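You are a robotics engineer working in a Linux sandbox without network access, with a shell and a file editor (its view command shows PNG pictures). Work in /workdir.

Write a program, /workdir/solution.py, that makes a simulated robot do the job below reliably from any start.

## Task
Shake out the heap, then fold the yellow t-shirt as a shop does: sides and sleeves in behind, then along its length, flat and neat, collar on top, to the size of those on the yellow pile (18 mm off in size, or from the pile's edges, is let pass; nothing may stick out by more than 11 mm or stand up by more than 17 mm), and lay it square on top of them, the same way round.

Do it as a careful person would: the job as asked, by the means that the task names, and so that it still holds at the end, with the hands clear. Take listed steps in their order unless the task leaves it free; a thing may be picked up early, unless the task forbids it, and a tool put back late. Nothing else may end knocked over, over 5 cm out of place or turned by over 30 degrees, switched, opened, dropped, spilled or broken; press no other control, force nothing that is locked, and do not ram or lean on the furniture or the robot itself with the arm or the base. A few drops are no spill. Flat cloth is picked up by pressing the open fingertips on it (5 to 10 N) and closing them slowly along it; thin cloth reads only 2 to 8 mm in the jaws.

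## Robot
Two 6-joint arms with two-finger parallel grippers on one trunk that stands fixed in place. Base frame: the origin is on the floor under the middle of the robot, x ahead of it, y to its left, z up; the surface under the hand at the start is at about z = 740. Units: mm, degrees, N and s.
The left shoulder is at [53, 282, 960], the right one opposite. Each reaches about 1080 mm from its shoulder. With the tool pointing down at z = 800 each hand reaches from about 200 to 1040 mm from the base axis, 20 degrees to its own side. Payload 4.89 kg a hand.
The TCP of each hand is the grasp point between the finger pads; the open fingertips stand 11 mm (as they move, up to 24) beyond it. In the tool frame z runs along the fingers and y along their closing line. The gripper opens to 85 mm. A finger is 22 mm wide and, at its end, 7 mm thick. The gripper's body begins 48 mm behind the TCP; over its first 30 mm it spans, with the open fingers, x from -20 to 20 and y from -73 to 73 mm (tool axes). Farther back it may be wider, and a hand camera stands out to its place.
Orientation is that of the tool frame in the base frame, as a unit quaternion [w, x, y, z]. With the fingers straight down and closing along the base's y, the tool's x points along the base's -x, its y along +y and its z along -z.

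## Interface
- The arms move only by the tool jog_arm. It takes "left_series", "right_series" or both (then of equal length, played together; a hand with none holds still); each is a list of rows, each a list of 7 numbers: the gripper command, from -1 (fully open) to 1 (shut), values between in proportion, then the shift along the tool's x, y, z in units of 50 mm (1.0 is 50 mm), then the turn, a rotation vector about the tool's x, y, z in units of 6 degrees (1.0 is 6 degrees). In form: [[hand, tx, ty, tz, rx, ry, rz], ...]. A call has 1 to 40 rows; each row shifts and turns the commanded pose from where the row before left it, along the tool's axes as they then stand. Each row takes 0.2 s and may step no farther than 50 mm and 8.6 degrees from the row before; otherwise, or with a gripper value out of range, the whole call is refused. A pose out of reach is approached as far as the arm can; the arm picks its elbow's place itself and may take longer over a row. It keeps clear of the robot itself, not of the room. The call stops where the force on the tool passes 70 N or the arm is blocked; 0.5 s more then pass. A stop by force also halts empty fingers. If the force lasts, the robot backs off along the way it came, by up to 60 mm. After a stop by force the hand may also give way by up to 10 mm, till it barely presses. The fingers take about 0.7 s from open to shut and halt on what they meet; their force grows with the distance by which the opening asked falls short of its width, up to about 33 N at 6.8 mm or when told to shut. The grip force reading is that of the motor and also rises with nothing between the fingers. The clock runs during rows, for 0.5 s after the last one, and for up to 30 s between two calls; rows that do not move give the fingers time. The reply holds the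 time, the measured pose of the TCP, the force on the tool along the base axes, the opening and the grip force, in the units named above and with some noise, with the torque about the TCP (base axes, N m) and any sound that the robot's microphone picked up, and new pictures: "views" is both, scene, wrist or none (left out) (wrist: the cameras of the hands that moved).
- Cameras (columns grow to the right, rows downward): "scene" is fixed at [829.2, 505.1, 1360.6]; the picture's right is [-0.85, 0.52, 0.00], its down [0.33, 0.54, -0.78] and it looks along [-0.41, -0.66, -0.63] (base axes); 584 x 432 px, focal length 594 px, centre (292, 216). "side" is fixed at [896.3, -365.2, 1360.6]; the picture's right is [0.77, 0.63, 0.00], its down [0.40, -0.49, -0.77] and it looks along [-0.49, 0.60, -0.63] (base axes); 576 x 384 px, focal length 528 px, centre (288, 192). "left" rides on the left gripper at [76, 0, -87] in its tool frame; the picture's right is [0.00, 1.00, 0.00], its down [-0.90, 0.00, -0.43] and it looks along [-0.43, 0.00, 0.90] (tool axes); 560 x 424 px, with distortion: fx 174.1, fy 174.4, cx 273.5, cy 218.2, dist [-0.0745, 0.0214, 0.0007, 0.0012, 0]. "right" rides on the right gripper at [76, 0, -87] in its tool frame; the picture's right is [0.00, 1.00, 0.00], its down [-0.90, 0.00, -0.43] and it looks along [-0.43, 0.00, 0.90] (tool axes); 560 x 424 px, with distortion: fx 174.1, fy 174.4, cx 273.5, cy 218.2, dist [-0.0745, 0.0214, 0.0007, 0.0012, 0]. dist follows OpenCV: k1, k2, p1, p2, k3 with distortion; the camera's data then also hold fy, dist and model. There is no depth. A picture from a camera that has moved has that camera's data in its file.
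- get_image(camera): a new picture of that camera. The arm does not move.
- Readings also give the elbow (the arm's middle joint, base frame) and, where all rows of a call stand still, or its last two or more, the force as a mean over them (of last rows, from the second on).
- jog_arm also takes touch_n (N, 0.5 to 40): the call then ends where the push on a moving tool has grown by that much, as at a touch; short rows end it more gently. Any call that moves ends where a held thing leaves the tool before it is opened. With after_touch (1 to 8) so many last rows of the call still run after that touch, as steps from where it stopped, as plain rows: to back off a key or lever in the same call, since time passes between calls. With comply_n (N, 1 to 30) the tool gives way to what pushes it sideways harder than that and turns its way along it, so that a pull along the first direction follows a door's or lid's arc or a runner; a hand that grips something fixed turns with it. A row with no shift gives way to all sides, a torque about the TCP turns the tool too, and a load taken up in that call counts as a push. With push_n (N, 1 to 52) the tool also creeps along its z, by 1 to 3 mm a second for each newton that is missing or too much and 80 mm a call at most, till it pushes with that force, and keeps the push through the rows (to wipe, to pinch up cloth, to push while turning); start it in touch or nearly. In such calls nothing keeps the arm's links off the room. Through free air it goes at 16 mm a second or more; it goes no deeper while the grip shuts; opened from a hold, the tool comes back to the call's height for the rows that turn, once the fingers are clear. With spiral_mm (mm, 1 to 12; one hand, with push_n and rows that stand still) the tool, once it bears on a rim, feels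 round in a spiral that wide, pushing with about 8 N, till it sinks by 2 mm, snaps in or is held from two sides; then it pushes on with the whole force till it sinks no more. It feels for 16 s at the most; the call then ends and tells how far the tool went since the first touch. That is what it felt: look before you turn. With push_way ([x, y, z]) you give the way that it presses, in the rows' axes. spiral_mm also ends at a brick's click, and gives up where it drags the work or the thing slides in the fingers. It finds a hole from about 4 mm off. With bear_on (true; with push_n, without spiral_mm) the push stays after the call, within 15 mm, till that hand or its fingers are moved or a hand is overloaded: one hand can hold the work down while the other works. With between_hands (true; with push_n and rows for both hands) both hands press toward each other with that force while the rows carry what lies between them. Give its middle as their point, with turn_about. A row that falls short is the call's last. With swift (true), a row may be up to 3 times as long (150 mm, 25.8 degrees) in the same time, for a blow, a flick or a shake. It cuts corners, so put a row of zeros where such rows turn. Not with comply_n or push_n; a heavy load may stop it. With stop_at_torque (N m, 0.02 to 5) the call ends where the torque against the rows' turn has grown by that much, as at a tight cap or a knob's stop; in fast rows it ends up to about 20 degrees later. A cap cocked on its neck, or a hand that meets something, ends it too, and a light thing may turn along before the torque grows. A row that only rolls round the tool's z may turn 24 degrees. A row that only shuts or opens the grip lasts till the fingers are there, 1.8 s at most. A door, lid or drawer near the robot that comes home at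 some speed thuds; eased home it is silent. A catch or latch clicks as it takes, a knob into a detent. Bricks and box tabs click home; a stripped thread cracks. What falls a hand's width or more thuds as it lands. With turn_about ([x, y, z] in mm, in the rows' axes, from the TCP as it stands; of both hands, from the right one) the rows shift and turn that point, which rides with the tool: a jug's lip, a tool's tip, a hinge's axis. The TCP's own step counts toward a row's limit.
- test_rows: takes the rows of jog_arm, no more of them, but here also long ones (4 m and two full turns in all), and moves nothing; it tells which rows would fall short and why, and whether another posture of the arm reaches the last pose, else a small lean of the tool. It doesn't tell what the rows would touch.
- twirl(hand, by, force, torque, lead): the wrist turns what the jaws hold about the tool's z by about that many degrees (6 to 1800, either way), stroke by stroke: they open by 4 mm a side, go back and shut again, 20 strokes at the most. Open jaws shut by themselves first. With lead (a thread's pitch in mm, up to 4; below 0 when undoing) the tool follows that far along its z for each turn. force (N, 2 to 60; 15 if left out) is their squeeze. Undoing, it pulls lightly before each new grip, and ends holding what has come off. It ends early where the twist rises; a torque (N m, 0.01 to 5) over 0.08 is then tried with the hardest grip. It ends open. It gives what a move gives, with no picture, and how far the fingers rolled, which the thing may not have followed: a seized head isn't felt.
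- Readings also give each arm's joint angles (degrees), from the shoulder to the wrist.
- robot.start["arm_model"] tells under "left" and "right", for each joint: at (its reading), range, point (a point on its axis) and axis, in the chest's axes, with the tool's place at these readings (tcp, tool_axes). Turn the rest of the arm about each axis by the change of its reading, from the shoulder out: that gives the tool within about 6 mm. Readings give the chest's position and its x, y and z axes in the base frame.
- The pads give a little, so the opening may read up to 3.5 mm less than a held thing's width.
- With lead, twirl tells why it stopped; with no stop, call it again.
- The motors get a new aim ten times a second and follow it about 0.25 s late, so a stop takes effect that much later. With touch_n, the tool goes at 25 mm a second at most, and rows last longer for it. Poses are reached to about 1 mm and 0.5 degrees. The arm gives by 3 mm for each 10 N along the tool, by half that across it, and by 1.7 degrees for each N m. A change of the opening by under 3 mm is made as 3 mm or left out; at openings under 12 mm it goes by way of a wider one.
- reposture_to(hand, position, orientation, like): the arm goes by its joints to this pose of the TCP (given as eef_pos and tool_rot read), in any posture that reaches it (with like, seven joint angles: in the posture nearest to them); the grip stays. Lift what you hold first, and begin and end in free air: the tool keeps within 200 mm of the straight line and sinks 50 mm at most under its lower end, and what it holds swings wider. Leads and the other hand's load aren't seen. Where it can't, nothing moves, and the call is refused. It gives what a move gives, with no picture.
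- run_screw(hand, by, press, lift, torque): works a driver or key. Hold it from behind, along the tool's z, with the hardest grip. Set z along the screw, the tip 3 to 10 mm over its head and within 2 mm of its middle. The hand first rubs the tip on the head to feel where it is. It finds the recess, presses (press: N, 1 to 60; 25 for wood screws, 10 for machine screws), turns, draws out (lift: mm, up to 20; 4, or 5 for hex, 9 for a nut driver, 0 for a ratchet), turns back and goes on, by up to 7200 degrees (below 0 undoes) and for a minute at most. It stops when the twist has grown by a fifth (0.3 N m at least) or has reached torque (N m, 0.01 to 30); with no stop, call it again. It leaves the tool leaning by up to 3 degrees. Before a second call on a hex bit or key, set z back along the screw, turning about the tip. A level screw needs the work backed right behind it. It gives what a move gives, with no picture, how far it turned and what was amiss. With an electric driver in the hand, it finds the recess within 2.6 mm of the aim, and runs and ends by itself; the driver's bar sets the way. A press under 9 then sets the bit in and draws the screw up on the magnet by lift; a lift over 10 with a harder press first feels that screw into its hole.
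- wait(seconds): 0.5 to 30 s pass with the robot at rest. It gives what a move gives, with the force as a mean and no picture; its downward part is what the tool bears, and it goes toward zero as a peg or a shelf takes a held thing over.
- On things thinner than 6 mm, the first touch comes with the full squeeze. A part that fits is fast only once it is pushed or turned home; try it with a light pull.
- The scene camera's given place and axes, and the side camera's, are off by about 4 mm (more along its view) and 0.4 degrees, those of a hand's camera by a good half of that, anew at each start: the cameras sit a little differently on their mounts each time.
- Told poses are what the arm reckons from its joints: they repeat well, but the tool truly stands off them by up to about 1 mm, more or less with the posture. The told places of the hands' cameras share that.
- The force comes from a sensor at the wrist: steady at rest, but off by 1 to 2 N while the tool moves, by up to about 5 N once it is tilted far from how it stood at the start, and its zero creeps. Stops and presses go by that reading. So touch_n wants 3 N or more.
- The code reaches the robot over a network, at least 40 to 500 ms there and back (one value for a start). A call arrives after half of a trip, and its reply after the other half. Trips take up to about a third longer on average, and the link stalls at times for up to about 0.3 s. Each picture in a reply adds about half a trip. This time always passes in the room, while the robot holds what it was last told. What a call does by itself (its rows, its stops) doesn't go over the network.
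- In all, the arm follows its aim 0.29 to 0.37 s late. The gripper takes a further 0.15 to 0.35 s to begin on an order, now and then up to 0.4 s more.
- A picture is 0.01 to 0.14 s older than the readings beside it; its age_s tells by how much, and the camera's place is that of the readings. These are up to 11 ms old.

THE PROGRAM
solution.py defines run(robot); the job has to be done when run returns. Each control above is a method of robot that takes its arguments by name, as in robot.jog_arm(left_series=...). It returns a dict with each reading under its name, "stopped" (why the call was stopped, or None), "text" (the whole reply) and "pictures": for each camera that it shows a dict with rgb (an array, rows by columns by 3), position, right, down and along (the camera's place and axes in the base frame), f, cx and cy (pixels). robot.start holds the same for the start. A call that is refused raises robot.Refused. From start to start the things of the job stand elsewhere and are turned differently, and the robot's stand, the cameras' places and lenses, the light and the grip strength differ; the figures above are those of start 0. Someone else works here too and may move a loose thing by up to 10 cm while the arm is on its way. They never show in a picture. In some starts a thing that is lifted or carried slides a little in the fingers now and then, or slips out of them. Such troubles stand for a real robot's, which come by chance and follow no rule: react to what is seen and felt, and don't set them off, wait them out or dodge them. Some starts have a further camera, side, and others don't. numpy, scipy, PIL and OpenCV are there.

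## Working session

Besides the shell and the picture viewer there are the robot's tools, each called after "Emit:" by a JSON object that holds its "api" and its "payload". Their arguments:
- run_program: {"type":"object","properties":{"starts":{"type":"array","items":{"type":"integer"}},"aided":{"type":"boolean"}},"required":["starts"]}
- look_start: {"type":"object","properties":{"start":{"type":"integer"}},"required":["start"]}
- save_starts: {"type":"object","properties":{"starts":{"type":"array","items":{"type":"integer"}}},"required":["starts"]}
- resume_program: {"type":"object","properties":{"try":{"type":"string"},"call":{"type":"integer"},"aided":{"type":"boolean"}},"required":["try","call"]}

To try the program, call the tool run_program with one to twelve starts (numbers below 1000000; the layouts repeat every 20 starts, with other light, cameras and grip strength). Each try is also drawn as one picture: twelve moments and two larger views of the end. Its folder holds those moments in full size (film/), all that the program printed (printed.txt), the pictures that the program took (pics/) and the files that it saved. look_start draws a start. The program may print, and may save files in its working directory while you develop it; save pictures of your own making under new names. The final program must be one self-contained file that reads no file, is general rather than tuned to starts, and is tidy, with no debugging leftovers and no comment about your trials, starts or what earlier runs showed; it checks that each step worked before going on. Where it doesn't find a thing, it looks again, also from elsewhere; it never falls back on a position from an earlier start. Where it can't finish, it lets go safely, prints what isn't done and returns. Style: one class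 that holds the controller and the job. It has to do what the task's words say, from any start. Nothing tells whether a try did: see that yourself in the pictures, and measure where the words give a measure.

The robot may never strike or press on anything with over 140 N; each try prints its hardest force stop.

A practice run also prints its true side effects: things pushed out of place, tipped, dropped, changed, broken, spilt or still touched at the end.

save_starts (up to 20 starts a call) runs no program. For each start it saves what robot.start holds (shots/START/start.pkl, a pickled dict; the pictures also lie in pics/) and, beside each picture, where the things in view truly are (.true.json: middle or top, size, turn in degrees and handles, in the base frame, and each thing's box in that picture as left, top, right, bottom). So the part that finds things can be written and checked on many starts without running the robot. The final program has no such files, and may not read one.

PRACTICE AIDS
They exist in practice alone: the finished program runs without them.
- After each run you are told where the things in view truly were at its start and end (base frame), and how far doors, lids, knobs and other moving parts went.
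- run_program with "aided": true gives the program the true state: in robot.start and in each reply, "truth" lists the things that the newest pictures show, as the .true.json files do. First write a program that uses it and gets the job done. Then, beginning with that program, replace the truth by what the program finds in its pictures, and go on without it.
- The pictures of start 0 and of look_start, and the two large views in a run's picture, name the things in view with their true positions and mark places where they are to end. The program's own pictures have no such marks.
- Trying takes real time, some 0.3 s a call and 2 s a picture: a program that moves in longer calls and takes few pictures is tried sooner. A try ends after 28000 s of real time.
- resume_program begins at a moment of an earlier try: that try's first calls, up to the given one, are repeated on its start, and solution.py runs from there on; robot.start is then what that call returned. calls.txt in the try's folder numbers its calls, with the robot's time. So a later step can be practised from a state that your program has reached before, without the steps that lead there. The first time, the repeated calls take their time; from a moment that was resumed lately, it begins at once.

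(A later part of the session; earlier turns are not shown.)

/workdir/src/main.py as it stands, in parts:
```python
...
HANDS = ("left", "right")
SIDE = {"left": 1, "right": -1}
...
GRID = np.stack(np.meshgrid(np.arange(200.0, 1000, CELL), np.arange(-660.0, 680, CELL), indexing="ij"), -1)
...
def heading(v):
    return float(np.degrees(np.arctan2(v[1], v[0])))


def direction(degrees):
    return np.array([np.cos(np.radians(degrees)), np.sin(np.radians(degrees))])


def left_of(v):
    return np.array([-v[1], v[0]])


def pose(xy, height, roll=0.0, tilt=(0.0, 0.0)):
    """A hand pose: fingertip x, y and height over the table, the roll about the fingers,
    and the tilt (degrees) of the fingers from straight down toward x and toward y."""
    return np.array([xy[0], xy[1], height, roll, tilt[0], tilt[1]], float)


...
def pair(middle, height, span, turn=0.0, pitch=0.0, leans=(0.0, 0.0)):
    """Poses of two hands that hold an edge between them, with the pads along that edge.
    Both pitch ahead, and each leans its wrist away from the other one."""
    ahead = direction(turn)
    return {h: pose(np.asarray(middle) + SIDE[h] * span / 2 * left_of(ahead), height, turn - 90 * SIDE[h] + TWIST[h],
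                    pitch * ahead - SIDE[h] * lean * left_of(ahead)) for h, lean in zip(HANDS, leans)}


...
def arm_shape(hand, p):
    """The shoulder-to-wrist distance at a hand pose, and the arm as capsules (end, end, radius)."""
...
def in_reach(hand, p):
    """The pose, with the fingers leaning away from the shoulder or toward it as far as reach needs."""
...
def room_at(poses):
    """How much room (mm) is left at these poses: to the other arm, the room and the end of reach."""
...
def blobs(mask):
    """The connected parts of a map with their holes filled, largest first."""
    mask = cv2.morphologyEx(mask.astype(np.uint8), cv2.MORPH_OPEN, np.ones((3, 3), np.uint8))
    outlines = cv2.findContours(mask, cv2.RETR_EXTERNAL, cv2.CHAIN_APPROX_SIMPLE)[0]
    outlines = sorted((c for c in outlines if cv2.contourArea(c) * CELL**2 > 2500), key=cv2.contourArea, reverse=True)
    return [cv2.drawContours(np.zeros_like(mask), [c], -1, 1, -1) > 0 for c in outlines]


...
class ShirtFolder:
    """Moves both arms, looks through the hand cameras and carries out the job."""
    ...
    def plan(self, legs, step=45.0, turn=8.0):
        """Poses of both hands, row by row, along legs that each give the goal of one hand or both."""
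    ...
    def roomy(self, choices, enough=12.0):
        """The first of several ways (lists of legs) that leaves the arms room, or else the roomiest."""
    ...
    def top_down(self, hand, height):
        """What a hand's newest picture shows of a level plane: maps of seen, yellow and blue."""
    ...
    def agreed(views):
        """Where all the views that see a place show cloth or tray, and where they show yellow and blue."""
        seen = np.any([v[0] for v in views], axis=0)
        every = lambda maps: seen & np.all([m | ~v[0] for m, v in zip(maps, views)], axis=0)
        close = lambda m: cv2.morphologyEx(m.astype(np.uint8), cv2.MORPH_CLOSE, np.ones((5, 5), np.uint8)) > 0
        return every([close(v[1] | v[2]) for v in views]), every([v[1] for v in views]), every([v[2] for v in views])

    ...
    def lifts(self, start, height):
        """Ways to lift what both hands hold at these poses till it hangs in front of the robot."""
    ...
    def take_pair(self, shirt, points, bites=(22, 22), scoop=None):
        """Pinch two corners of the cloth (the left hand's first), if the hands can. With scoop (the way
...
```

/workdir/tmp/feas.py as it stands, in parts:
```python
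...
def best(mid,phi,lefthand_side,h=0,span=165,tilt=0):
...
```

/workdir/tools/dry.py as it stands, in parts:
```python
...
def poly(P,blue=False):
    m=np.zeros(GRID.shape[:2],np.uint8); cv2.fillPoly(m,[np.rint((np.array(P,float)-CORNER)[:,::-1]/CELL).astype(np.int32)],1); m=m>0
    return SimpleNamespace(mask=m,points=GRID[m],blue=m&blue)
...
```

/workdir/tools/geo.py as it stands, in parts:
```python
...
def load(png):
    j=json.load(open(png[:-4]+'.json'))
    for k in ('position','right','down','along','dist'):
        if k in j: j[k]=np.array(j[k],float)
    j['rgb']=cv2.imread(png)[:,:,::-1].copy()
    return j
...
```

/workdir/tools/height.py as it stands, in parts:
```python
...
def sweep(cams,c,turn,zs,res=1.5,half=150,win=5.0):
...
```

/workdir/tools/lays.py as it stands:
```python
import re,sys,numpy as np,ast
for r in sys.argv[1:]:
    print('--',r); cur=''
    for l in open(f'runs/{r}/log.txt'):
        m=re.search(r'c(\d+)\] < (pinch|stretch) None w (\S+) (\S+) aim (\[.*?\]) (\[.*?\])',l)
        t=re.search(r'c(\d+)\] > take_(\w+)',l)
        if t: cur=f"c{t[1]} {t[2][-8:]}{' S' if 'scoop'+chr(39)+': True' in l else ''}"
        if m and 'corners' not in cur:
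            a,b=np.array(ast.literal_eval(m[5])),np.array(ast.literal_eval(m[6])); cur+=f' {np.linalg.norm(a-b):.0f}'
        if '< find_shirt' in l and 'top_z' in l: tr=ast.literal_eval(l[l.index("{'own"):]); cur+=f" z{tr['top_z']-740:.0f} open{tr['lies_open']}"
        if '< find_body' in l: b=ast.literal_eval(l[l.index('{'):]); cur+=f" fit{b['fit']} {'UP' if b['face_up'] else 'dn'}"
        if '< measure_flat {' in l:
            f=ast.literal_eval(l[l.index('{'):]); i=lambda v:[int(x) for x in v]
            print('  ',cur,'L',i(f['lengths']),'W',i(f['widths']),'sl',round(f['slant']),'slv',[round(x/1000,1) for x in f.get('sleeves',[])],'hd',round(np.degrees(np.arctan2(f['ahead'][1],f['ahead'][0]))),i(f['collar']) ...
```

```bash
cd /workdir && cat > tmp/body.py <<'EOF'
import sys; sys.path.insert(0,'/workdir/tools'); sys.path.insert(0,'/workdir/src')
from main import *
import kin, pickle
np.set_printoptions(suppress=True,linewidth=200)
f=SimpleNamespace()
def show(name,mid,turn,L,span,off):
    way=direction(turn); end=14-L/2
    steps = ((225, 300, 0.6), (212, 255, 0.6), (160, 203, 0.6), (50, 98, 0.8), (0, 60, 1), (-25, 90, 1), (-28, 150, 0.5))
    for pitch, leans, back in ((22, (15, 10), 28), (15, (25, 10), 28), (10, (30, 5), 12), (0, (30, 0), 0)):
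        legs=[pair(np.array(mid)+(end+max(a,-back))*way+off*left_of(way),up,span+20*(a<0),turn,sh*pitch,leans) for a,up,sh in steps]
        print(name,pitch,[round(room_at({h:in_reach(h,l[h]) for h in HANDS})) for l in legs])
        for l in legs[4:]:
            p=in_reach('right',l['right']); s,c=arm_shape('right',p)
            print('    ',p.round(),'stretch %.0f'%s,'elbow',c[0][0].round(),'w1',c[1][0].round(),'w2',c[1][1].round(),'w3',c[2][1].round())
        if min(room_at({h:in_reach(h,l[h]) for h in HANDS}) for l in legs)>25: break
show('40',(454,-323),-12.9,237,146,0)
show('51',(439,-337),15,238,140,0)
show('41',(465,-292),-25,238,149,0)
EOF
python3 tmp/body.py; cat dev/e10.py | head -50; head -c 1500 runs/013_start2/printed.txt
```

```text
40 22 [81, 81, 81, 79, 76, 96, 89]
     [ 336. -371.   60.   77.    1.    1.] stretch 175 elbow [ -36. -386. 1373.] w1 [ 195. -461. 1065.] w2 [ 237. -341. 1065.] w3 [ 331. -375. 1066.]
     [ 309. -375.   90.   77.    1.    1.] stretch 175 elbow [-123. -344. 1336.] w1 [ 165. -457. 1095.] w2 [ 214. -340. 1095.] w3 [ 306. -378. 1096.]
     [ 306. -374.  150.   77.   13.    7.] stretch 181 elbow [-207. -184. 1192.] w1 [  88. -437. 1138.] w2 [ 172. -342. 1138.] w3 [ 247. -408. 1147.]
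51 22 [75, 75, 75, 39, -39, -67, -31]
     [ 356. -432.   60.  105.    8.   16.] stretch 175 elbow [ -10. -345. 1372.] w1 [ 160. -518. 1065.] w2 [ 253. -431. 1065.] w3 [ 321. -504. 1054.]
     [ 334. -448.   90.  102.   10.   16.] stretch 175 elbow [ -49. -255. 1336.] w1 [ 127. -509. 1095.] w2 [ 232. -439. 1095.] w3 [ 287. -522. 1081.]
     [ 331. -449.  150.  105.    8.   13.] stretch 226 elbow [ -94. -220. 1302.] w1 [ 133. -505. 1156.] w2 [ 234. -427. 1156.] w3 [ 294. -506. 1147.]
51 15 [80, 80, 80, 71, 14, -10, -22]
     [ 356. -432.   60.  105.    7.   14.] stretch 175 elbow [ -13. -347. 1372.] w1 [ 164. -515. 1065.] w2 [ 253. -425. 1065.] w3 [ 324. -495. 1056.]
     [ 334. -448.   90.  105.    9.   14.] stretch 175 elbow [ -57. -261. 1336.] w1 [ 131. -506. 1095.] w2 [ 233. -431. 1095.] w3 [ 292. -511. 1085.]
     [ 331. -449.  150.  105.    5.   12.] stretch 237 elbow [ -94. -246. 1316.] w1 [ 149. -512. 1160.] w2 [ 244. -428. 1160.] w3 [ 310. -502. 1150.]
51 10 [80, 80, 80, 80, 37, 16, 3]
     [ 356. -432.   60.  105.    5.    8.] stretch 175 elbow [ -18. -358. 1373.] w1 [ 174. -503. 1064.] w2 [ 253. -404. 1064.] w3 [ 331. -467. 1063.]
     [ 347. -445.   90.  105.    8.    7.] stretch 175 elbow [ -68. -293. 1345.] w1 [ 148. -499. 1090.] w2 [ 237. -408. 1090.] w3 [ 308. -479. 1091.]
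     [ 347. -445.  150.  105.    4.    6.] stretch 242 elbow [-101. -285. 1329.] w1 [ 172. -506. 1156.] w2 [ 254. -409. 1156.] w3 [ 330. -473. 1154.]
51 0 [77, 77, 77, 77, 64, 47, 34]
     [ 356. -432.   60.  105.    0.    0.] stretch 196 elbow [  -3. -385. 1379.] w1 [ 207. -494. 1066.] w2 [ 268. -383. 1066.] w3 [ 356. -432. 1066.]
     [ 358. -441.   90.  105.    0.    0.] stretch 216 elbow [ -37. -363. 1370.] w1 [ 208. -500. 1096.] w2 [ 272. -391. 1096.] w3 [ 358. -441. 1096.]
     [ 358. -441.  150.  105.    0.    0.] stretch 258 elbow [ -90. -332. 1348.] w1 [ 208. -500. 1156.] w2 [ 272. -391. 1156.] w3 [ 358. -441. 1156.]
41 22 [84, 84, 84, 82, 76, 95, 104]
     [ 338. -315.   60.   65.    7.   -7.] stretch 175 elbow [  -2. -421. 1380.] w1 [ 210. -412. 1051.] w2 [ 208. -285. 1051.] w3 [ 307. -284. 1062.]
     [ 311. -314.   90.   65.    7.   -8.] stretch 175 elbow [ -91. -426. 1357.] w1 [ 186. -409. 1081.] w2 [ 182. -282. 1081.] w3 [ 281. -278. 1092.]
     [ 309. -312.  150.   65.   14.    4.] stretch 175 elbow [-246. -337. 1244.] w1 [ 117. -429. 1126.] w2 [ 150. -307. 1126.] w3 [ 244. -332. 1147.]

def run(robot):
    b = Base(robot)
    b.go(left=([550, 330, 1050], tool()), right=([550, -150, 1050], tool()))
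    rng = np.random.default_rng(int(b.robot.start["left_eef_pos"][0] * 10))
    out = []
    t0 = time.time()
    for i in range(400):
        c = np.array([rng.uniform(350, 750), rng.uniform(-250, 250), rng.uniform(780, 1200)])
        paths = {}
        for h in HANDS:
            q = c + [rng.normal() * 80, SGN[h] * rng.uniform(-40, 80), rng.normal() * 80]
            q[2] = max(q[2], 770)
            tilt = abs(rng.normal()) * 25
            a = rng.uniform(0, 2 * np.pi)
            S = about([np.cos(a), np.sin(a), 0], tilt) @ tool(0, 0, rng.uniform(-110, 110))
            p, R = b.pos(h), b.ori(h)
            w = Rot.from_matrix(R.T @ S).as_rotvec()
            g = 1.0 if i % 2 else -1.0
            paths[h] = [(p + (q - p) * a, R @ Rot.from_rotvec(w * a).as_matrix(), g) for a in np.r_[np.linspace(0.08, 0.4, 5), np.linspace(0.43, 1, 35)]]
        try:
            r = robot.test_rows(**{h + "_series": b.rows(h, p) for h, p in paths.items()})
        except robot.Refused as e:
            print("refused", e); continue
        if i < 4: print({k: v for k, v in r.items()})
        out.append((paths, r["text"]))
        if time.time() - t0 > 400: break
    pickle.dump(out, open("tests.pkl", "wb"))
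    print(len(out), time.time() - t0)
{'stopped': None, 'text': 'left hand would fall short: row 39 (row 39: the arm would meet the other arm; short by 3.0 mm and 1.0 degrees; another posture of the arm reaches the last pose)', 'left hand would fall short': 'row 39 (row 39: the arm would meet the other arm; short by 3.0 mm and 1.0 degrees; another posture of the arm reaches the last pose)', 'truth': [{'name': 'yellow t-shirt', 'centre': [609.0, 140.0, 775.0], 'corners': [[511.0, 206.0, 750.0], [571.0, 55.0, 750.0], [718.0, 72.0, 744.0], [637.0, 240.0, 746.0]], 'top_z': 867.0, 'own_corners': [[690.0, 135.0, 742.0], [614.0, 117.0, 741.0], [592.0, 238.0, 741.0], [670.0, 67.0, 744.0]], 'lies_open': 0.17, 'neck': [518.0, 193.0, 741.0]}, {'name': 'folded yellow t-shirt', 'centre': [607.0, -213.0, 775.0], 'size': [215.0, 244.0, 21.0], 'yaw': -110.0, 'tilt': 0, 'foot_top_z': [765.0, 785.0]}, {'name': 'folded yellow t-shirt', 'centre': [617.0, -211.0, 754.0], 'size': [215.0, 244.0, 21.0], 'yaw': -112.0, 'tilt': 0, 'foot_top_z': [742.0, 766.0]}, {'name': 't-shirt tray', 'centre': [613.0, -212.0, 746.0], 'size': [240.0, 265.0, 13.0], 'yaw': -111.0, 'tilt': 0, 'foot_top_z': [740.0, 753.0]}], 'pictures': {}}
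{'stopped': None, 'text': 'every row is in reach', 'every row is in reach': '', 'truth': [{'name': 'yellow t-shirt', 'centre': [609.0, 140.0, 775.0], 'corners': [[511.0, 206.0, 750.0], [571.0, 55.0, 750.0], [718.0, 72.0, 744.0], [637.0, 240.0, 746.0]], 'top_z': 867.0, 'own_corners': [[690.0, 135.0, 742.0], [614.0, 117.0, 
```

```bash
cd /workdir && grep -B4 "STOP" runs/022_start47/log.txt | cut -c1-260; grep -B4 "STOP" runs/022_start58/log.txt | cut -c1-260; grep -h -A1 "> take_by_sleeves" runs/022_*/log.txt | grep "< pinch" | cut -c1-120
```

```text
[t=264 c70] > take_side [[798.0, -80.0], [879.0, 277.0]] {'flip': True, 'scoop': True}
[t=264 c70] > take_by_sleeves [[[None, [349.0, 254.0]], [[798.0, -80.0], [879.0, 277.0]]]] 
GRIP 4 steep 0
[t=284 c72] < pinch None w 4.8 3.6 aim [858.0, 273.0, 3.0] [371.0, 254.0, 6.0] 
   STOP c73 None ['right hand out of reach, approached as far as the arm can: row 6 (row 6: the arm would meet the other arm; short by 36.0 mm and 2.0 degrees)'] [-0.5, 0.2, 0.1] [0.7, -1.4, -0.1]
[t=301 c82] < lies_ready False 
[t=301 c82] < find_sides [[[464.0, -40.0], [375.0, 311.0]], [[776.0, -50.0], [866.0, 299.0]]] 
[t=301 c82] > take_by_sleeves [[[[464.0, -40.0], [375.0, 311.0]], [[776.0, -50.0], [866.0, 299.0]]]] 
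[t=313 c84] < pinch None w 3.7 3.7 aim [846.0, 295.0, 2.0] [394.0, 305.0, 5.0] 
   STOP c85 None ['right hand out of reach, approached as far as the arm can: row 6 (row 6: the arm would meet the other arm; short by 15.0 mm and 1.0 degrees)'] [-0.6, 0.0, -0.6] [0.3, 0.8, 0.2]
[t=255 c65] < pinch None w 3.6 4.8 aim [376.0, 100.0, 2.0] [856.0, 55.0, 2.0] 
[t=378 c97] < pinch None w 6.4 4.0 aim [865.0, 274.0, 3.0] [387.0, 250.0, 5.0] 
[t=250 c70] < pinch None w 5.1 3.5 aim [399.0, 104.0, 2.0] [850.0, 59.0, 4.0] 
[t=383 c105] < pinch None w 3.6 3.6 aim [855.0, 274.0, 3.0] [366.0, 215.0, 6.0] 
[t=230 c61] < pinch None w 3.1 3.5 aim [411.0, 96.0, 2.0] [863.0, 67.0, 4.0] 
[t=313 c84] < pinch None w 3.7 3.7 aim [846.0, 295.0, 2.0] [394.0, 305.0, 5.0] 
```

```bash
cd /workdir && cat > tmp/thold.py <<'EOF'
import sys; sys.path.insert(0,'/workdir/tools')
from dry import *
np.set_printoptions(suppress=True,linewidth=200)
def closest(poses):
    S={h:arm_shape(h,poses[h])[1] for h in HANDS}; sh=np.linspace(0,1,24)[:,None]; best=(1e9,)
    for i,(a,b,r) in enumerate(S['left']):
        for j,(c,d,s) in enumerate(S['right']):
            D=np.linalg.norm((a+sh*(b-a))[:,None]-(c+sh*(d-c)),axis=2).min()-r-s
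            if D<best[0]: best=(round(D),i,j)
    return best
for name,lane,tips in (('47 fail',185,[(349,254),(879,277)]),('58 fail',190,[(375,311),(866,299)]),('43 ok',185,[(345,213),(876,276)]),('47 ok',185,[(366,249),(886,275)])):
    f.lane=lane; f.holding=set(); f.aim={h: pose((630, lane + 140 * SIDE[h]), 370) for h in HANDS}
    got={}
    def pinch(spots,*a,**k): got.update(spots)
    f.pinch=pinch
    tips=np.array(tips,float); P=poly([tips[0],tips[0]+[120,-100],tips[1]+[-120,-100],tips[1],tips[1]+[-120,80],tips[0]+[120,80]])
    ok=f.take_pair(P,tips[::-1])
    if not ok: print(name,'no'); continue
    f.aim={h:in_reach(h,got[h]) for h in HANDS}; print(name,{h:p.round() for h,p in f.aim.items()})
    legs=f.roomy(f.lifts(f.aim,380)); path=f.plan(legs)[0]
    print([closest(p) for p in path[:10]]); print([round(room_at(p)) for p in path]); print({h:p.round() for h,p in path[5].items()})
EOF
python3 tmp/thold.py; grep -h "lane\|find_pile" runs/022_start47/log.txt | head -2
```

```text
47 fail {'left': array([ 857.,  275.,    0., -169.,    0.,    0.]), 'right': array([371., 253.,   0.,   2., -20.,  -1.])}
[(64, 3, 2), (53, 3, 2), (50, 3, 2), (47, 3, 2), (42, 4, 5), (37, 4, 5), (34, 4, 5), (69, 4, 5), (104, 4, 5), (139, 4, 5)]
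[45, 33, 30, 28, 22, 17, 14, 49, 84, 104, 83, 74, 64, 55, 64, 95, 106, 103, 103]
{'left': array([ 823.,  286.,  196., -168.,    0.,    0.]), 'right': array([345., 200., 196.,  10., -18.,  -3.])}
58 fail {'left': array([ 844.,  298.,    0., -167.,    0.,    0.]), 'right': array([397., 310.,   0.,  -1., -20.,   0.])}
[(70, 3, 2), (59, 3, 2), (52, 3, 1), (47, 3, 2), (44, 3, 1), (41, 4, 2), (38, 4, 2), (62, 4, 2), (87, 4, 2), (110, 4, 5)]
[50, 39, 32, 28, 24, 21, 18, 42, 67, 90, 100, 83, 74, 64, 55, 67, 97, 116, 114, 114]
{'left': array([ 810.,  299.,  196., -167.,    0.,    0.]), 'right': array([367., 249., 196.,   6., -18.,  -2.])}
43 ok {'left': array([ 854.,  275.,    0., -169.,    0.,    0.]), 'right': array([367., 211.,   0.,   7., -20.,  -2.])}
[(82, 3, 2), (72, 3, 2), (69, 4, 5), (63, 4, 5), (58, 4, 5), (55, 4, 5), (55, 4, 5), (89, 4, 5), (124, 4, 5), (158, 4, 5)]
[62, 52, 49, 43, 38, 35, 35, 69, 104, 104, 83, 72, 61, 52, 87, 105, 102, 102]
{'left': array([ 819.,  290.,  196., -165.,    0.,    0.]), 'right': array([344., 166., 196.,  14., -18.,  -5.])}
47 ok {'left': array([ 864.,  274.,    0., -169.,    0.,    0.]), 'right': array([388., 247.,   0.,   3., -20.,  -1.])}
[(68, 3, 2), (57, 3, 1), (55, 3, 2), (53, 3, 2), (48, 4, 5), (44, 4, 5), (43, 4, 5), (76, 4, 5), (110, 4, 5), (144, 4, 5)]
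[48, 37, 36, 33, 28, 24, 23, 56, 90, 104, 83, 74, 64, 55, 64, 96, 109, 107, 107]
{'left': array([ 826.,  285.,  196., -168.,    0.,    0.]), 'right': array([359., 196., 196.,  11., -18.,  -3.])}
```

```bash
cd /workdir && cat > tools/height2.py <<'EOF'
"""usage: height2.py out run:pic ... : plane-sweep height map from both hands"""
import sys; sys.path.insert(0,'/workdir/tools')
from height import *
cols=[]
for a in sys.argv[2:]:
    r,n=a.split(':'); cams=[load(f'runs/{r}/pics/{int(n):03d}_{h}.png') for h in ('right','left')]
    c=np.mean([k['position'][:2] for k in cams],0)+[10,0]
    H,S,im=sweep(cams,c,0,np.arange(738,795,1.0),res=2,half=270,win=7)
    col=cv2.applyColorMap(np.clip((H-740)*255/50,0,255).astype('u1'),cv2.COLORMAP_TURBO); col[S<0.15]=0
    cols.append(cv2.resize(np.vstack([im[50:220,:,::-1],col[50:220]]),None,fx=1.4,fy=1.4))
while len(cols)%4: cols.append(cols[0]*0)
cv2.imwrite(sys.argv[1],np.vstack([np.hstack(cols[i:i+4]) for i in range(0,len(cols),4)]))
EOF
python3 tools/height2.py tmp/m.png 022_start41:118 022_start44:129 022_start46:132 022_start51:136 022_start41:124 022_start44:135 022_start46:138 022_start51:142; for r in 40 41 44 46 51; do grep -A1 -E "> fold_|> stack" runs/022_start$r/log.txt | grep "< pinch" | cut -d' ' -f7,8 | tr '\n' ';'; echo; done
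```

```text
4.4 2.4;4.0 3.6;7.2 6.8;6.8 8.4;
4.1 4.3;3.1 2.4;6.5 1.7;9.6 7.2;
5.8 3.5;5.1 3.5;6.1 6.7;8.3 6.7;
2.3 2.3;2.7 4.7;4.7 6.6;7.4 8.6;
2.3 3.9;4.7 3.5;4.3 4.7;9.0 8.2;
```

View /workdir/tmp/m.png

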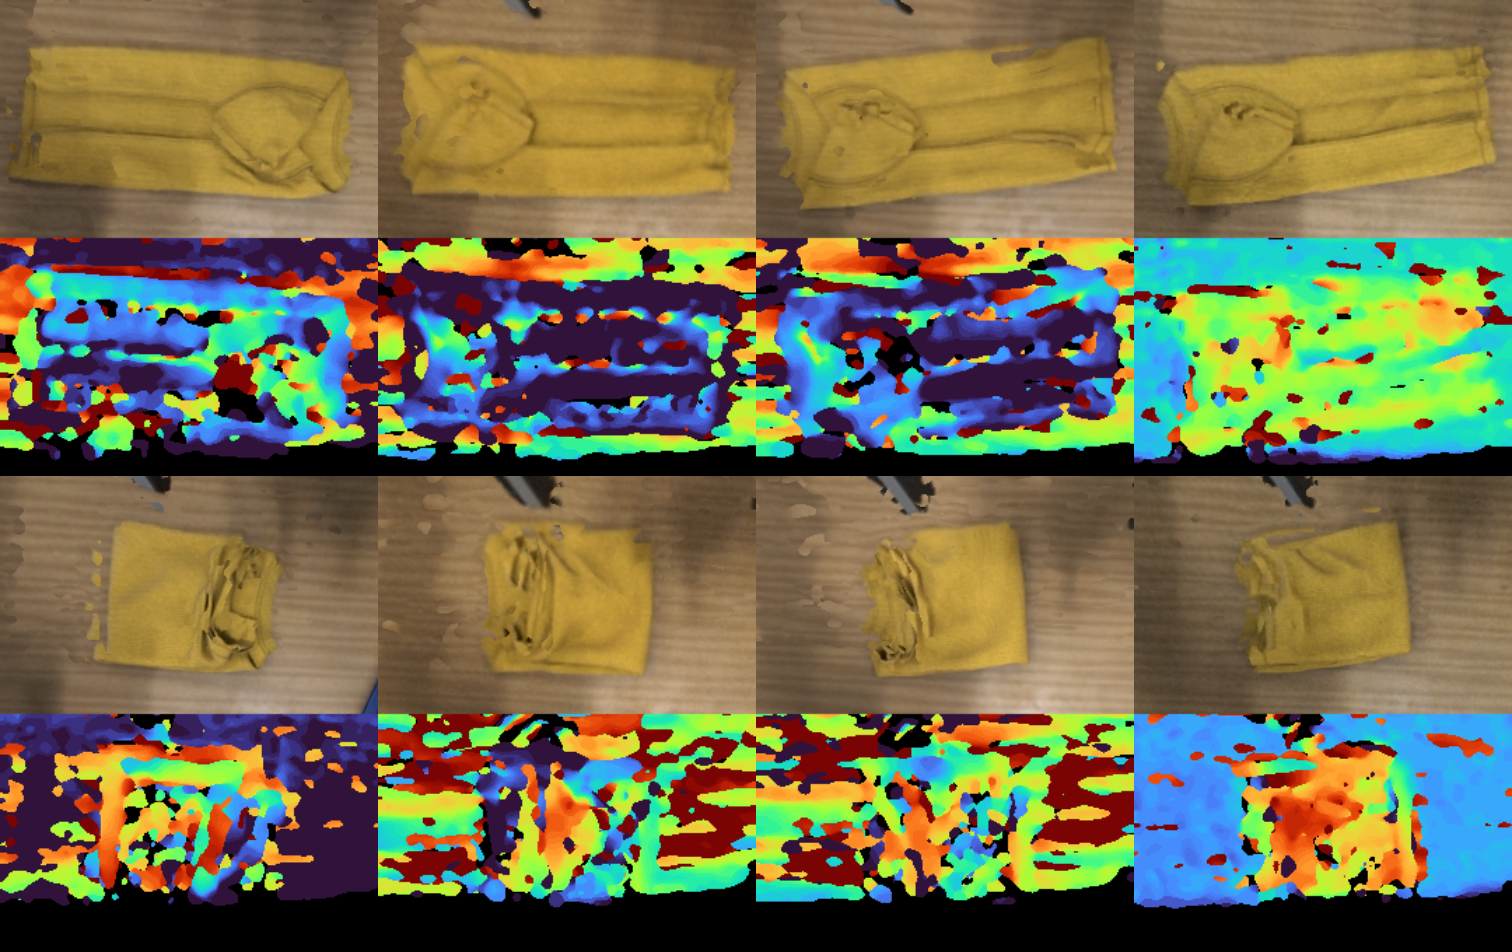

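```bash
cd /workdir && cat tools/off.py | head -30; cat > tmp/endchk.py <<'EOF'
import sys,glob,re,ast; sys.path.insert(0,'/workdir/tools'); sys.path.insert(0,'/workdir/src')
import geo, pickle
from main import *
def make(run):
    f=ShirtFolder.__new__(ShirtFolder); f.wood={}; f.tray=np.zeros(GRID.shape[:2],bool); return f
def view(f,png,h):
    f.state={'pictures':{'right':geo.load(png)}}; return f.top_down('right',h)
def top(f,pics,h):
    filled,yellow,blue=f.agreed([view(f,p,h) for p in pics])
    part=[b for b in blobs(yellow) if (b&f.tray).sum()>1000][0]
    logo=GRID[blue&(cv2.erode(part.astype('u1'),np.ones((9,9),'u1'))>0)]
    return GRID[part],logo
for r in sys.argv[1:]:
    d='runs/'+r; log=open(d+'/log.txt').read(); P=ast.literal_eval(re.findall(r"< measure_pile (\{.*\})",log)[0]); c=np.array(P['middle']); a=direction(P['turn']); l=left_of(a)
    pics=sorted(glob.glob(d+'/pics/*_right.png')); pics=[p for p in pics if not p.endswith('000_right.png')]
    f=make(r); view(f,pics[0],14); f.tray=np.linalg.norm(GRID-c,axis=2)<100
    print(r, 'pile %.0f x %.0f'%(P['length'],P['width']))
    for name,pp,h in (('before',pics[1:5],45),('after',pics[-4:],56),('after',pics[-4:],72)):
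        pts,logo=top(f,pp,h); A,L=(pts-c)@a,(pts-c)@l
        w,v=np.linalg.eigh(np.cov(logo.T))
        print('   ',name,h,'along %.0f %.0f across %.0f %.0f'%(A.min(),A.max(),L.min(),L.max()),'logo (%.0f,%.0f) area %.0f size %.0f x %.0f turn %.0f'%((logo.mean(0)-c)@a,(logo.mean(0)-c)@l,len(logo)*4,*(4*np.sqrt(w)),(heading(v[:,0])-P['turn']+90)%180-90))
    t=ast.literal_eval(re.findall(r"END t=\d+ (\{.*\})",log)[0]); K=np.array(t['corners']+[t['neck']])[:,:2]-c
    print('    truth along',(K@a).round(),'across',(K@l).round(),'top',t['top_z']-785)
EOF
python3 tmp/endchk.py 022_start41 022_start44 022_start46 022_start51 021_start20 021_start23 021_start24 021_start26 021_start29 021_start38
```

```text
"""Offline: run the program's vision on saved pictures."""
import sys,glob,os; sys.path.insert(0,'/workdir/tools'); sys.path.insert(0,'/workdir/src')
import geo, numpy as np, cv2
from main import *
from seq import pairs
def folder(run):
    f=ShirtFolder.__new__(ShirtFolder); f.wood={}; f.tray=np.zeros(GRID.shape[:2],bool); f.lane=200
    l=sorted(glob.glob(f'{run}/pics/*_left.png')); r=sorted(glob.glob(f'{run}/pics/*_right.png'))
    for h,p in (('left',l[1]),('right',r[1])): view(f,p,h,14)
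    return f
def view(f,p,h,height=6):
    c=geo.load(p); f.state={'pictures':{h:c}}; return f.top_down(h,height)
def shirt(f,l,r,height=6):
    f.tray[:,:int((-110+660)/2)]=True
    return f.shirt_in([view(f,l,'left',height),view(f,r,'right',height)])
022_start41 pile 241 x 210
    before 45 along -117 107 across -103 101 logo (nan,nan) area 0 size nan x nan turn nan
    after 56 along -145 113 across -101 111 logo (nan,nan) area 0 size nan x nan turn nan
    after 72 along -144 99 across -98 109 logo (-59,6) area 6460 size 98 x 158 turn 4
    truth along [-126.   97.   89. -138.  105.] across [-100.  -88.  102.   94.   15.] top 36.0
022_start44 pile 235 x 207
    before 45 along -115 103 across -96 97 logo (nan,nan) area 0 size nan x nan turn nan
    after 56 along -138 115 across -109 106 logo (nan,nan) area 0 size nan x nan turn nan
    after 72 along -135 102 across -97 103 logo (-48,7) area 6852 size 102 x 161 turn 2
    truth along [-130. -124.  103.  106.  120.] across [  95.  -86. -107.  108.    5.] top 39.0
022_start46 pile 237 x 211
    before 45 along -115 105 across -98 100 logo (nan,nan) area 0 size nan x nan turn nan
    after 56 along -139 111 across -107 108 logo (-59,12) area 5180 size 110 x 143 turn 16
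    after 72 along -134 101 across -101 102 logo (-57,11) area 6564 size 100 x 161 turn 7
    truth along [-129. -126.  104.   91.  109.] across [ 97. -97. -99. 105.   4.] top 34.0
022_start51 pile 238 x 211
    before 45 along -114 105 across -99 99 logo (nan,nan) area 0 size nan x nan turn nan
    after 56 along -134 116 across -114 105 logo (nan,nan) area 0 size nan x nan turn nan
    after 72 along -131 101 across -103 99 logo (nan,nan) area 0 size nan x nan turn nan
    truth along [-120. -129.   98.   87.  108.] across [  98.  -83. -112.   97.    2.] top 38.0
021_start20 pile 238 x 210
    before 45 along -117 106 across -99 99 logo (nan,nan) area 0 size nan x nan turn nan
    after 56 along -130 110 across -121 126 logo (-50,4) area 4732 size 105 x 151 turn -6
    after 72 along -129 97 across -110 112 logo (-54,-0) area 5860 size 95 x 159 turn 0
    truth along [-125.  101.   91. -130.  111.] across [ -97. -107.  126.   94.   -4.] top 29.0
021_start23 pile 240 x 209
    before 45 along -116 108 across -101 100 logo (nan,nan) area 0 size nan x nan turn nan
    after 56 along -135 95 across -118 120 logo (nan,nan) area 0 size nan x nan turn nan
    after 72 along -133 84 across -112 112 logo (-64,-11) area 4316 size 81 x 159 turn -1
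    truth along [-128.   69.   81. -123.   89.] across [ -94. -112.  120.   91.   -8.] top 39.0
021_start24 pile 237 x 210
    before 45 along -113 106 across -97 99 logo (nan,nan) area 0 size nan x nan turn nan
    after 56 along -132 119 across -113 109 logo (nan,nan) area 0 size nan x nan turn nan
    after 72 along -129 108 across -103 105 logo (-50,5) area 6972 size 104 x 158 turn -0
    truth along [-126. -125.   94.  106.  113.] across [ 102. -104. -106.   96.    4.] top 37.0
021_start26 pile 236 x 210
    before 45 along -114 105 across -98 98 logo (nan,nan) area 0 size nan x nan turn nan
    after 56 along -105 115 across -85 128 logo (nan,nan) area 0 size nan x nan turn nan
    after 72 along -97 113 across -68 136 logo (nan,nan) area 0 size nan x nan turn nan
    truth along [-109. -116.   96.   98.  111.] across [ 102.  -98. -113.   92.   -1.] top 38.0
021_start29 pile 236 x 209
    before 45 along -116 104 across -98 97 logo (nan,nan) area 0 size nan x nan turn nan
    after 56 along -134 103 across -120 121 logo (nan,nan) area 0 size nan x nan turn nan
    after 72 along -133 93 across -109 117 logo (nan,nan) area 0 size nan x nan turn nan
    truth along [-126.   72.   79. -139.   94.] across [ -96. -113.  118.   96.   27.] top 47.0
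021_start38 pile 237 x 209
    before 45 along -114 105 across -98 98 logo (nan,nan) area 0 size nan x nan turn nan
    after 56 along -123 118 across -112 110 logo (nan,nan) area 0 size nan x nan turn nan
    after 72 along -121 104 across -103 107 logo (-42,-0) area 5808 size 104 x 147 turn 11
    truth along [-114. -115.   99.  108.  113.] across [  99. -104. -107.   99.   12.] top 43.0
numpy/lib/_function_base_impl.py:571: RuntimeWarning: Mean of empty slice.
  avg = a.mean(axis, **keepdims_kw)
numpy/_core/_methods.py:136: RuntimeWarning: invalid value encountered in divide
  ret = um.true_divide(
/workdir/tmp/endchk.py:20: RuntimeWarning: Degrees of freedom <= 0 for slice
  w,v=np.linalg.eigh(np.cov(logo.T))
numpy/lib/_function_base_impl.py:2914: RuntimeWarning: divide by zero encountered in divide
  c *= np.true_divide(1, fact)
numpy/lib/_function_base_impl.py:2914: RuntimeWarning: invalid value encountered in multiply
  c *= np.true_divide(1, fact)
/workdir/tmp/endchk.py:21: RuntimeWarning: Mean of empty slice.
  print('   ',name,h,'along %.0f %.0f across %.0f %.0f'%(A.min(),A.max(),L.min(),L.max()),'logo (%.0f,%.0f) area %.0f size %.0f x %.0f turn %.0f'%((logo.mean(0)-c)@a,(logo.mean(0)-c)@l,len(logo)*4,*(4*np.sqrt(w)),(heading(v[:,0])-P['turn']+90)%180-90))
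```

```bash
cd /workdir && python3 tools/lays.py $(cd runs; ls -d 022_*) | cut -c1-150
```

```text
-- 022_start40
   c57 side 337 352 z29 open0.82 fit0.82 dn L [452, 411, 371] W [349, 337] sl 2 slv [6.9, 5.0] hd 85 [625, -41]
   c65 side 337 352 z25 open0.88 fit0.89 dn L [455, 430, 403] W [350, 331] sl 2 slv [7.2, 8.1] hd 90 [642, -51]
   c73 side S 340 352 z35 open0.94 fit0.96 dn L [469, 458, 448] W [350, 337] sl -1 slv [8.1, 7.9] hd 90 [618, -55]
-- 022_start41
   c27 side 348 348 z29 open0.87 fit0.9 UP L [429, 444, 461] W [330, 327] sl -1 slv [3.5, 6.9] hd -86 [623, 364]
   c34 _sleeves 452 474 z26 open0.72 fit0.87 dn L [344, 363, 383] W [344, 338] sl -12 slv [6.8, 0.3] hd -170 [796, 234]
   c43 side S 318 329 z31 open0.81 fit0.87 UP L [432, 415, 434] W [346, 323] sl -1 slv [1.2, 7.1] hd -89 [666, 322]
   c52 _sleeves 448 485 z42 open0.72 fit0.89 dn L [393, 453, 348] W [345, 343] sl 36 slv [0.9, 8.1] hd 137 [789, 14]
   c61 side S 332 352 z28 open0.94 fit0.96 UP L [471, 462, 451] W [345, 340] sl -2 slv [7.7, 6.0] hd 85 [584, -50]
   c69 side S 330 352 z20 open0.98 fit0.98 dn L [476, 477, 478] W [352, 347] sl 1 slv [7.2, 8.2] hd 87 [623, -42]
-- 022_start42
   c27 side 340 352 z30 open0.92 fit0.96 UP L [425, 440, 461] W [338, 342] sl -10 slv [12.0, 0.5] hd 99 [700, 47]
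   c35 side S 332 352 z19 open0.99 fit0.98 dn L [475, 476, 471] W [339, 345] sl 2 slv [7.4, 7.5] hd 87 [611, 16]
   c43 side S 334 352 z20 open0.98 fit0.98 UP L [473, 472, 464] W [346, 344] sl 1 slv [7.4, 7.3] hd 87 [621, 24]
   c51 side S 334 352 z34 open0.96 fit0.95 dn L [478, 470, 451] W [335, 335] sl 3 slv [7.4, 7.7] hd 86 [600, 18]
   c59 side S 305 352 z29 open0.93 fit0.94 UP L [465, 459, 443] W [324, 337] sl 6 slv [6.8, 7.7] hd 85 [625, 27]
   c67 side S 291 352 z28 open0.87 fit0.85 dn L [452, 433, 404] W [315, 334] sl 10 slv [5.5, 8.0] hd 81 [612, 55]
   c75 _sleeves 468 497 z23 open0.73 fit0.87 dn L [345, 431, 375] W [340, 337] sl -35 slv [11.0, 0.6] hd -145 [788, 383]
   c84 side S 319 352 z27 open0.93 fit0.97 dn L [460, 465, 466] W [346, 340] sl 0 slv [7.8, 3.6] hd 91 [650, 34]
   c92 side S 345 352 z22 open0.96 fit0.95 UP L [470, 471, 441] W [346, 343] sl 1 slv [7.5, 7.0] hd 87 [619, 23]
   c109 side S 317 352 z34 open0.84 fit0.9 UP L [398, 436, 421] W [344, 342] sl -18 slv [7.7, 0.1] hd -68 [548, 376]
-- 022_start43
   c27 side 359 360 z21 open0.9 fit0.96 UP L [454, 459, 470] W [339, 332] sl -2 slv [8.3, 0.2] hd 99 [694, -64]
   c34 side S 353 354 z23 open0.97 fit0.98 dn L [469, 477, 473] W [348, 344] sl 0 slv [8.1, 6.6] hd 89 [631, -52]
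   c41 side S 352 352 z34 open0.93 fit0.92 UP L [471, 460, 439] W [331, 336] sl 3 slv [7.2, 6.8] hd 87 [611, -56]
   c48 side S 308 352 z47 open0.87 fit0.86 dn L [463, 440, 410] W [357, 331] sl -2 slv [6.4, 4.5] hd 85 [626, -22]
   c56 side S 363 362 z43 open0.92 fit0.92 dn L [465, 446, 436] W [342, 338] sl -1 slv [7.7, 6.8] hd 86 [606, -42]
   c63 _sleeves 482 504 z24 open0.74 fit0.9 dn L [369, 381, 333] W [344, 340] sl 20 slv [0.5, 8.5] hd 160 [787, 108]
   c72 side S 336 352 z32 open0.83 fit0.94 dn L [381, 448, 427] W [348, 350] sl -27 slv [11.5, 1.2] hd -65 [507, 329]
   c80 side S 336 352 z22 open0.92 fit0.97 dn L [455, 443, 403] W [350, 341] sl 16 slv [0.3, 18.6] hd -107 [728, 336]
   c88 side S 358 358 z26 open0.91 fit0.94 dn L [425, 446, 400] W [347, 329] sl 18 slv [0.2, 19.4] hd -105 [732, 337]
   c95 _sleeves 479 497 z29 open0.74 fit0.89 dn L [413, 484, 365] W [344, 345] sl 43 slv [1.0, 11.2] hd 135 [785, -4]
   c104 side S 330 352 z30 open0.94 fit0.99 dn L [463, 471, 477] W [352, 344] sl -1 slv [8.3, 2.8] hd 89 [627, -48]
-- 022_start44
   c27 side 244 294 z37 open0.75 fit0.75 dn L [411, 443, 408] W [361, 332] sl -28 slv [0.6, 1.2] hd -166 [845, 236]
   c36 side 328 352 z26 open0.95 fit0.97 UP L [469, 459, 454] W [345, 344] sl 0 slv [7.3, 6.7] hd 63 [536, -42]
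   c44 side S 328 352 z25 open0.96 fit0.93 dn L [467, 471, 473] W [341, 321] sl 3 slv [7.3, 7.3] hd 84 [614, -23]
   c52 side S 318 352 z41 open0.87 fit0.86 UP L [443, 423, 415] W [329, 322] sl 5 slv [7.1, 6.2] hd 89 [636, -24]
   c60 side S 299 352 z37 open0.9 fit0.87 dn L [470, 455, 439] W [315, 319] sl 4 slv [6.4, 6.1] hd 87 [620, -45]
   c68 _sleeves 453 477 z29 open0.74 fit0.89 dn L [353, 357, 350] W [348, 346] sl 1 slv [3.7, 4.1] hd 179 [788, 174]
   c77 side S 319 352 z28 open0.94 fit0.98 dn L [461, 464, 461] W [344, 347] sl 2 slv [4.3, 6.9] hd -91 [636, 367]
-- 022_start45
   c27 side 345 352 z35 open0.78 fit0.75 UP L [461, 420, 407] W [382, 375] sl 7 slv [0.8, 2.3] hd -19 [423, 244]
   c57 side 357 356 z29 open0.92 fit0.93 dn L [445, 445, 458] W [343, 327] sl 1 slv [6.9, 4.4] hd 89 [630, -44]
   c64 side S 340 352 z28 open0.92 fit0.93 dn L [461, 450, 447] W [344, 334] sl -1 slv [7.2, 6.2] hd 91 [639, -53]
   c72 _sleeves 471 501 z26 open0.78 fit0.9 dn L [338, 379, 373] W [346, 343] sl -20 slv [9.6, 0.9] hd -162 [784, 260]
   c81 side S 344 352 z19 open0.98 fit0.99 UP L [465, 467, 470] W [347, 343] sl 0 slv [7.1, 7.1] hd -84 [591, 367]
   c89 side S 353 352 z27 open0.91 fit0.91 dn L [429, 432, 462] W [332, 333] sl -5 slv [7.6, 5.8] hd -84 [603, 360]
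   c96 side S 349 348 z25 open0.92 fit0.92 dn L [428, 448, 465] W [336, 345] sl -2 slv [7.0, 7.4] hd -84 [600, 364]
   c103 _sleeves 493 512 z23 open0.73 fit0.88 dn L [374, 384, 322] W [344, 347] sl 22 slv [0.6, 9.0] hd 156 [785, 85]
   c112 side S 321 352 z24 open0.91 fit0.97 dn L [448, 442, 401] W [347, 341] sl 18 slv [0.5, 16.6] hd -106 [732, 320]
-- 022_start46
   c28 side 302 352 z35 open0.66 fit0.69 dn L [392, 437, 418] W [361, 275] sl 41 slv [0.3, 2.3] hd 130 [811, 33]
   c57 side 304 352 z25 open0.91 fit0.9 UP L [469, 447, 433] W [340, 328] sl -1 slv [7.9, 6.8] hd 64 [536, -60]
   c65 _sleeves 481 506 z27 open0.73 fit0.88 dn L [375, 351, 329] W [348, 344] sl 13 slv [1.1, 7.1] hd 168 [783, 133]
   c74 side S 317 352 z23 open0.94 fit0.98 UP L [470, 467, 468] W [351, 343] sl 0 slv [3.7, 7.1] hd -88 [626, 366]
   c82 side S 354 354 z20 open0.96 fit0.96 dn L [468, 473, 474] W [346, 340] sl -2 slv [7.8, 7.0] hd -85 [606, 377]
-- 022_start47
   c28 side 257 324 z40 open0.8 fit0.92 dn L [390, 420, 440] W [342, 342] sl -13 slv [3.5, 3.5] hd -82 [641, 349]
   c37 side S 299 322 z33 open0.85 fit0.96 dn L [428, 438, 446] W [351, 342] sl -3 slv [2.5, 6.3] hd -87 [636, 362]
   c46 side S 304 326 z33 open0.9 fit0.97 dn L [452, 470, 475] W [349, 340] sl -4 slv [3.1, 6.5] hd -87 [633, 390]
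   c55 side S 343 352 z18 open0.98 fit1.0 UP L [471, 474, 474] W [349, 349] sl 0 slv [7.2, 7.0] hd -84 [585, 371]
   c63 side S 349 350 z18 open0.96 fit0.97 dn L [467, 473, 474] W [350, 345] sl -1 slv [7.4, 7.5] hd -87 [609, 386]
   c97 side 358 358 z24 open0.92 fit0.97 UP L [458, 451, 464] W [350, 344] sl 1 slv [4.3, 7.6] hd -89 [628, 390]
-- 022_start49
   c27 side 332 352 z40 open0.73 fit0.86 dn L [415, 407, 389] W [317, 340] sl 8 slv [0.2, 3.0] hd 164 [850, 73]
   c56 side 333 352 z33 open0.85 fit0.85 dn L [454, 455, 465] W [318, 308] sl -3 slv [2.5, 6.3] hd -87 [629, 381]
   c64 side S 347 346 z27 open0.85 fit0.83 dn L [410, 429, 474] W [334, 324] sl 1 slv [4.1, 6.6] hd -86 [640, 369]
   c71 side S 350 350 z30 open0.92 fit0.92 dn L [461, 464, 470] W [335, 322] sl -1 slv [7.2, 7.2] hd -88 [646, 373]
   c99 side 310 352 z34 open0.71 fit0.81 dn L [456, 405, 411] W [358, 337] sl 9 slv [0.0, 0.8] hd -20 [434, 267]
-- 022_start51
   c27 side 333 352 z28 open0.93 fit0.94 UP L [480, 464, 454] W [332, 335] sl 4 slv [6.4, 5.4] hd 64 [534, -74]
   c35 side S 327 352 z24 open0.95 fit0.94 dn L [477, 479, 480] W [329, 335] sl 2 slv [6.8, 6.7] hd 87 [604, -52]
   c43 side S 342 352 z34 open0.9 fit0.91 UP L [476, 453, 443] W [325, 328] sl 2 slv [6.1, 7.2] hd 88 [623, -60]
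   c51 side S 305 352 z28 open0.89 fit0.9 dn L [470, 453, 434] W [319, 333] sl 7 slv [5.7, 6.2] hd 88 [627, -50]
   c59 _sleeves 453 488 z26 open0.74 fit0.88 dn L [360, 470, 404] W [342, 342] sl -42 slv [11.8, 0.9] hd -138 [782, 378]
   c68 side S 334 352 z31 open0.89 fit0.92 dn L [462, 459, 450] W [340, 320] sl -1 slv [3.3, 7.1] hd -92 [659, 364]
   c76 side S 349 350 z24 open0.98 fit0.98 UP L [481, 479, 478] W [352, 345] sl -1 slv [7.0, 7.4] hd -85 [618, 375]
   c83 side S 342 352 z25 open0.97 fit0.98 dn L [469, 477, 484] W [348, 341] sl -1 slv [6.9, 6.6] hd -82 [608, 352]
-- 022_start53
   c27 side 356 356 z26 open0.9 fit0.89 UP L [456, 449, 455] W [335, 309] sl 2 slv [7.2, 7.7] hd 84 [615, 21]
   c34 side S 349 348 z21 open0.96 fit0.98 dn L [468, 473, 476] W [343, 344] sl 0 slv [7.6, 7.7] hd 88 [617, 13]
   c41 side S 349 348 z26 open0.9 fit0.95 UP L [420, 442, 461] W [336, 338] sl -7 slv [12.4, 0.7] hd 100 [684, 37]
   c48 side S 336 352 z21 open0.97 fit0.96 dn L [475, 478, 478] W [338, 336] sl 1 slv [7.7, 7.4] hd 86 [603, 18]
   c56 side S 338 352 z25 open0.91 fit0.91 UP L [474, 461, 418] W [336, 342] sl 2 slv [6.9, 7.4] hd 86 [625, 15]
   c85 side 336 352 z27 open0.88 fit0.85 dn L [393, 456, 476] W [339, 316] sl 0 slv [7.3, 7.3] hd -59 [526, 443]
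   c93 _sleeves 482 513 z24 open0.73 fit0.88 dn L [339, 429, 379] W [348, 346] sl -35 slv [11.5, 1.1] hd -144 [787, 387]
   c102 side S 320 352 z27 open0.87 fit0.95 dn L [445, 435, 398] W [345, 339] sl 16 slv [0.0, 16.5] hd -102 [724, 372]
-- 022_start58
   c28 side 190 214 z36 open0.67 fit0.77 dn L [348, 432, 371] W [333, 304] sl -21 slv [0.0, 0.0] hd 19 [450, -22]
   c37 _corners z52 open0.34 z38 open0.71 fit0.89 dn L [342, 350, 356] W [348, 347] sl -5 slv [3.4, 3.7] hd -170 [792, 197]
   c59 side S 345 352 z27 open0.92 fit0.99 UP L [470, 461, 452] W [349, 349] sl 5 slv [3.2, 8.2] hd -91 [645, 384]
   c67 side S 357 356 z25 open0.95 fit0.97 dn L [457, 467, 477] W [345, 345] sl -1 slv [7.0, 7.5] hd -86 [586, 409]
   c74 side S 336 352 z39 open0.84 fit0.93 dn L [432, 428, 384] W [352, 345] sl 16 slv [0.2, 13.0] hd -110 [724, 352]
   c109 side 277 299 z25 open0.91 fit0.92 dn L [480, 479, 479] W [334, 318] sl 0 slv [6.5, 1.0] hd 16 [404, 130]
```

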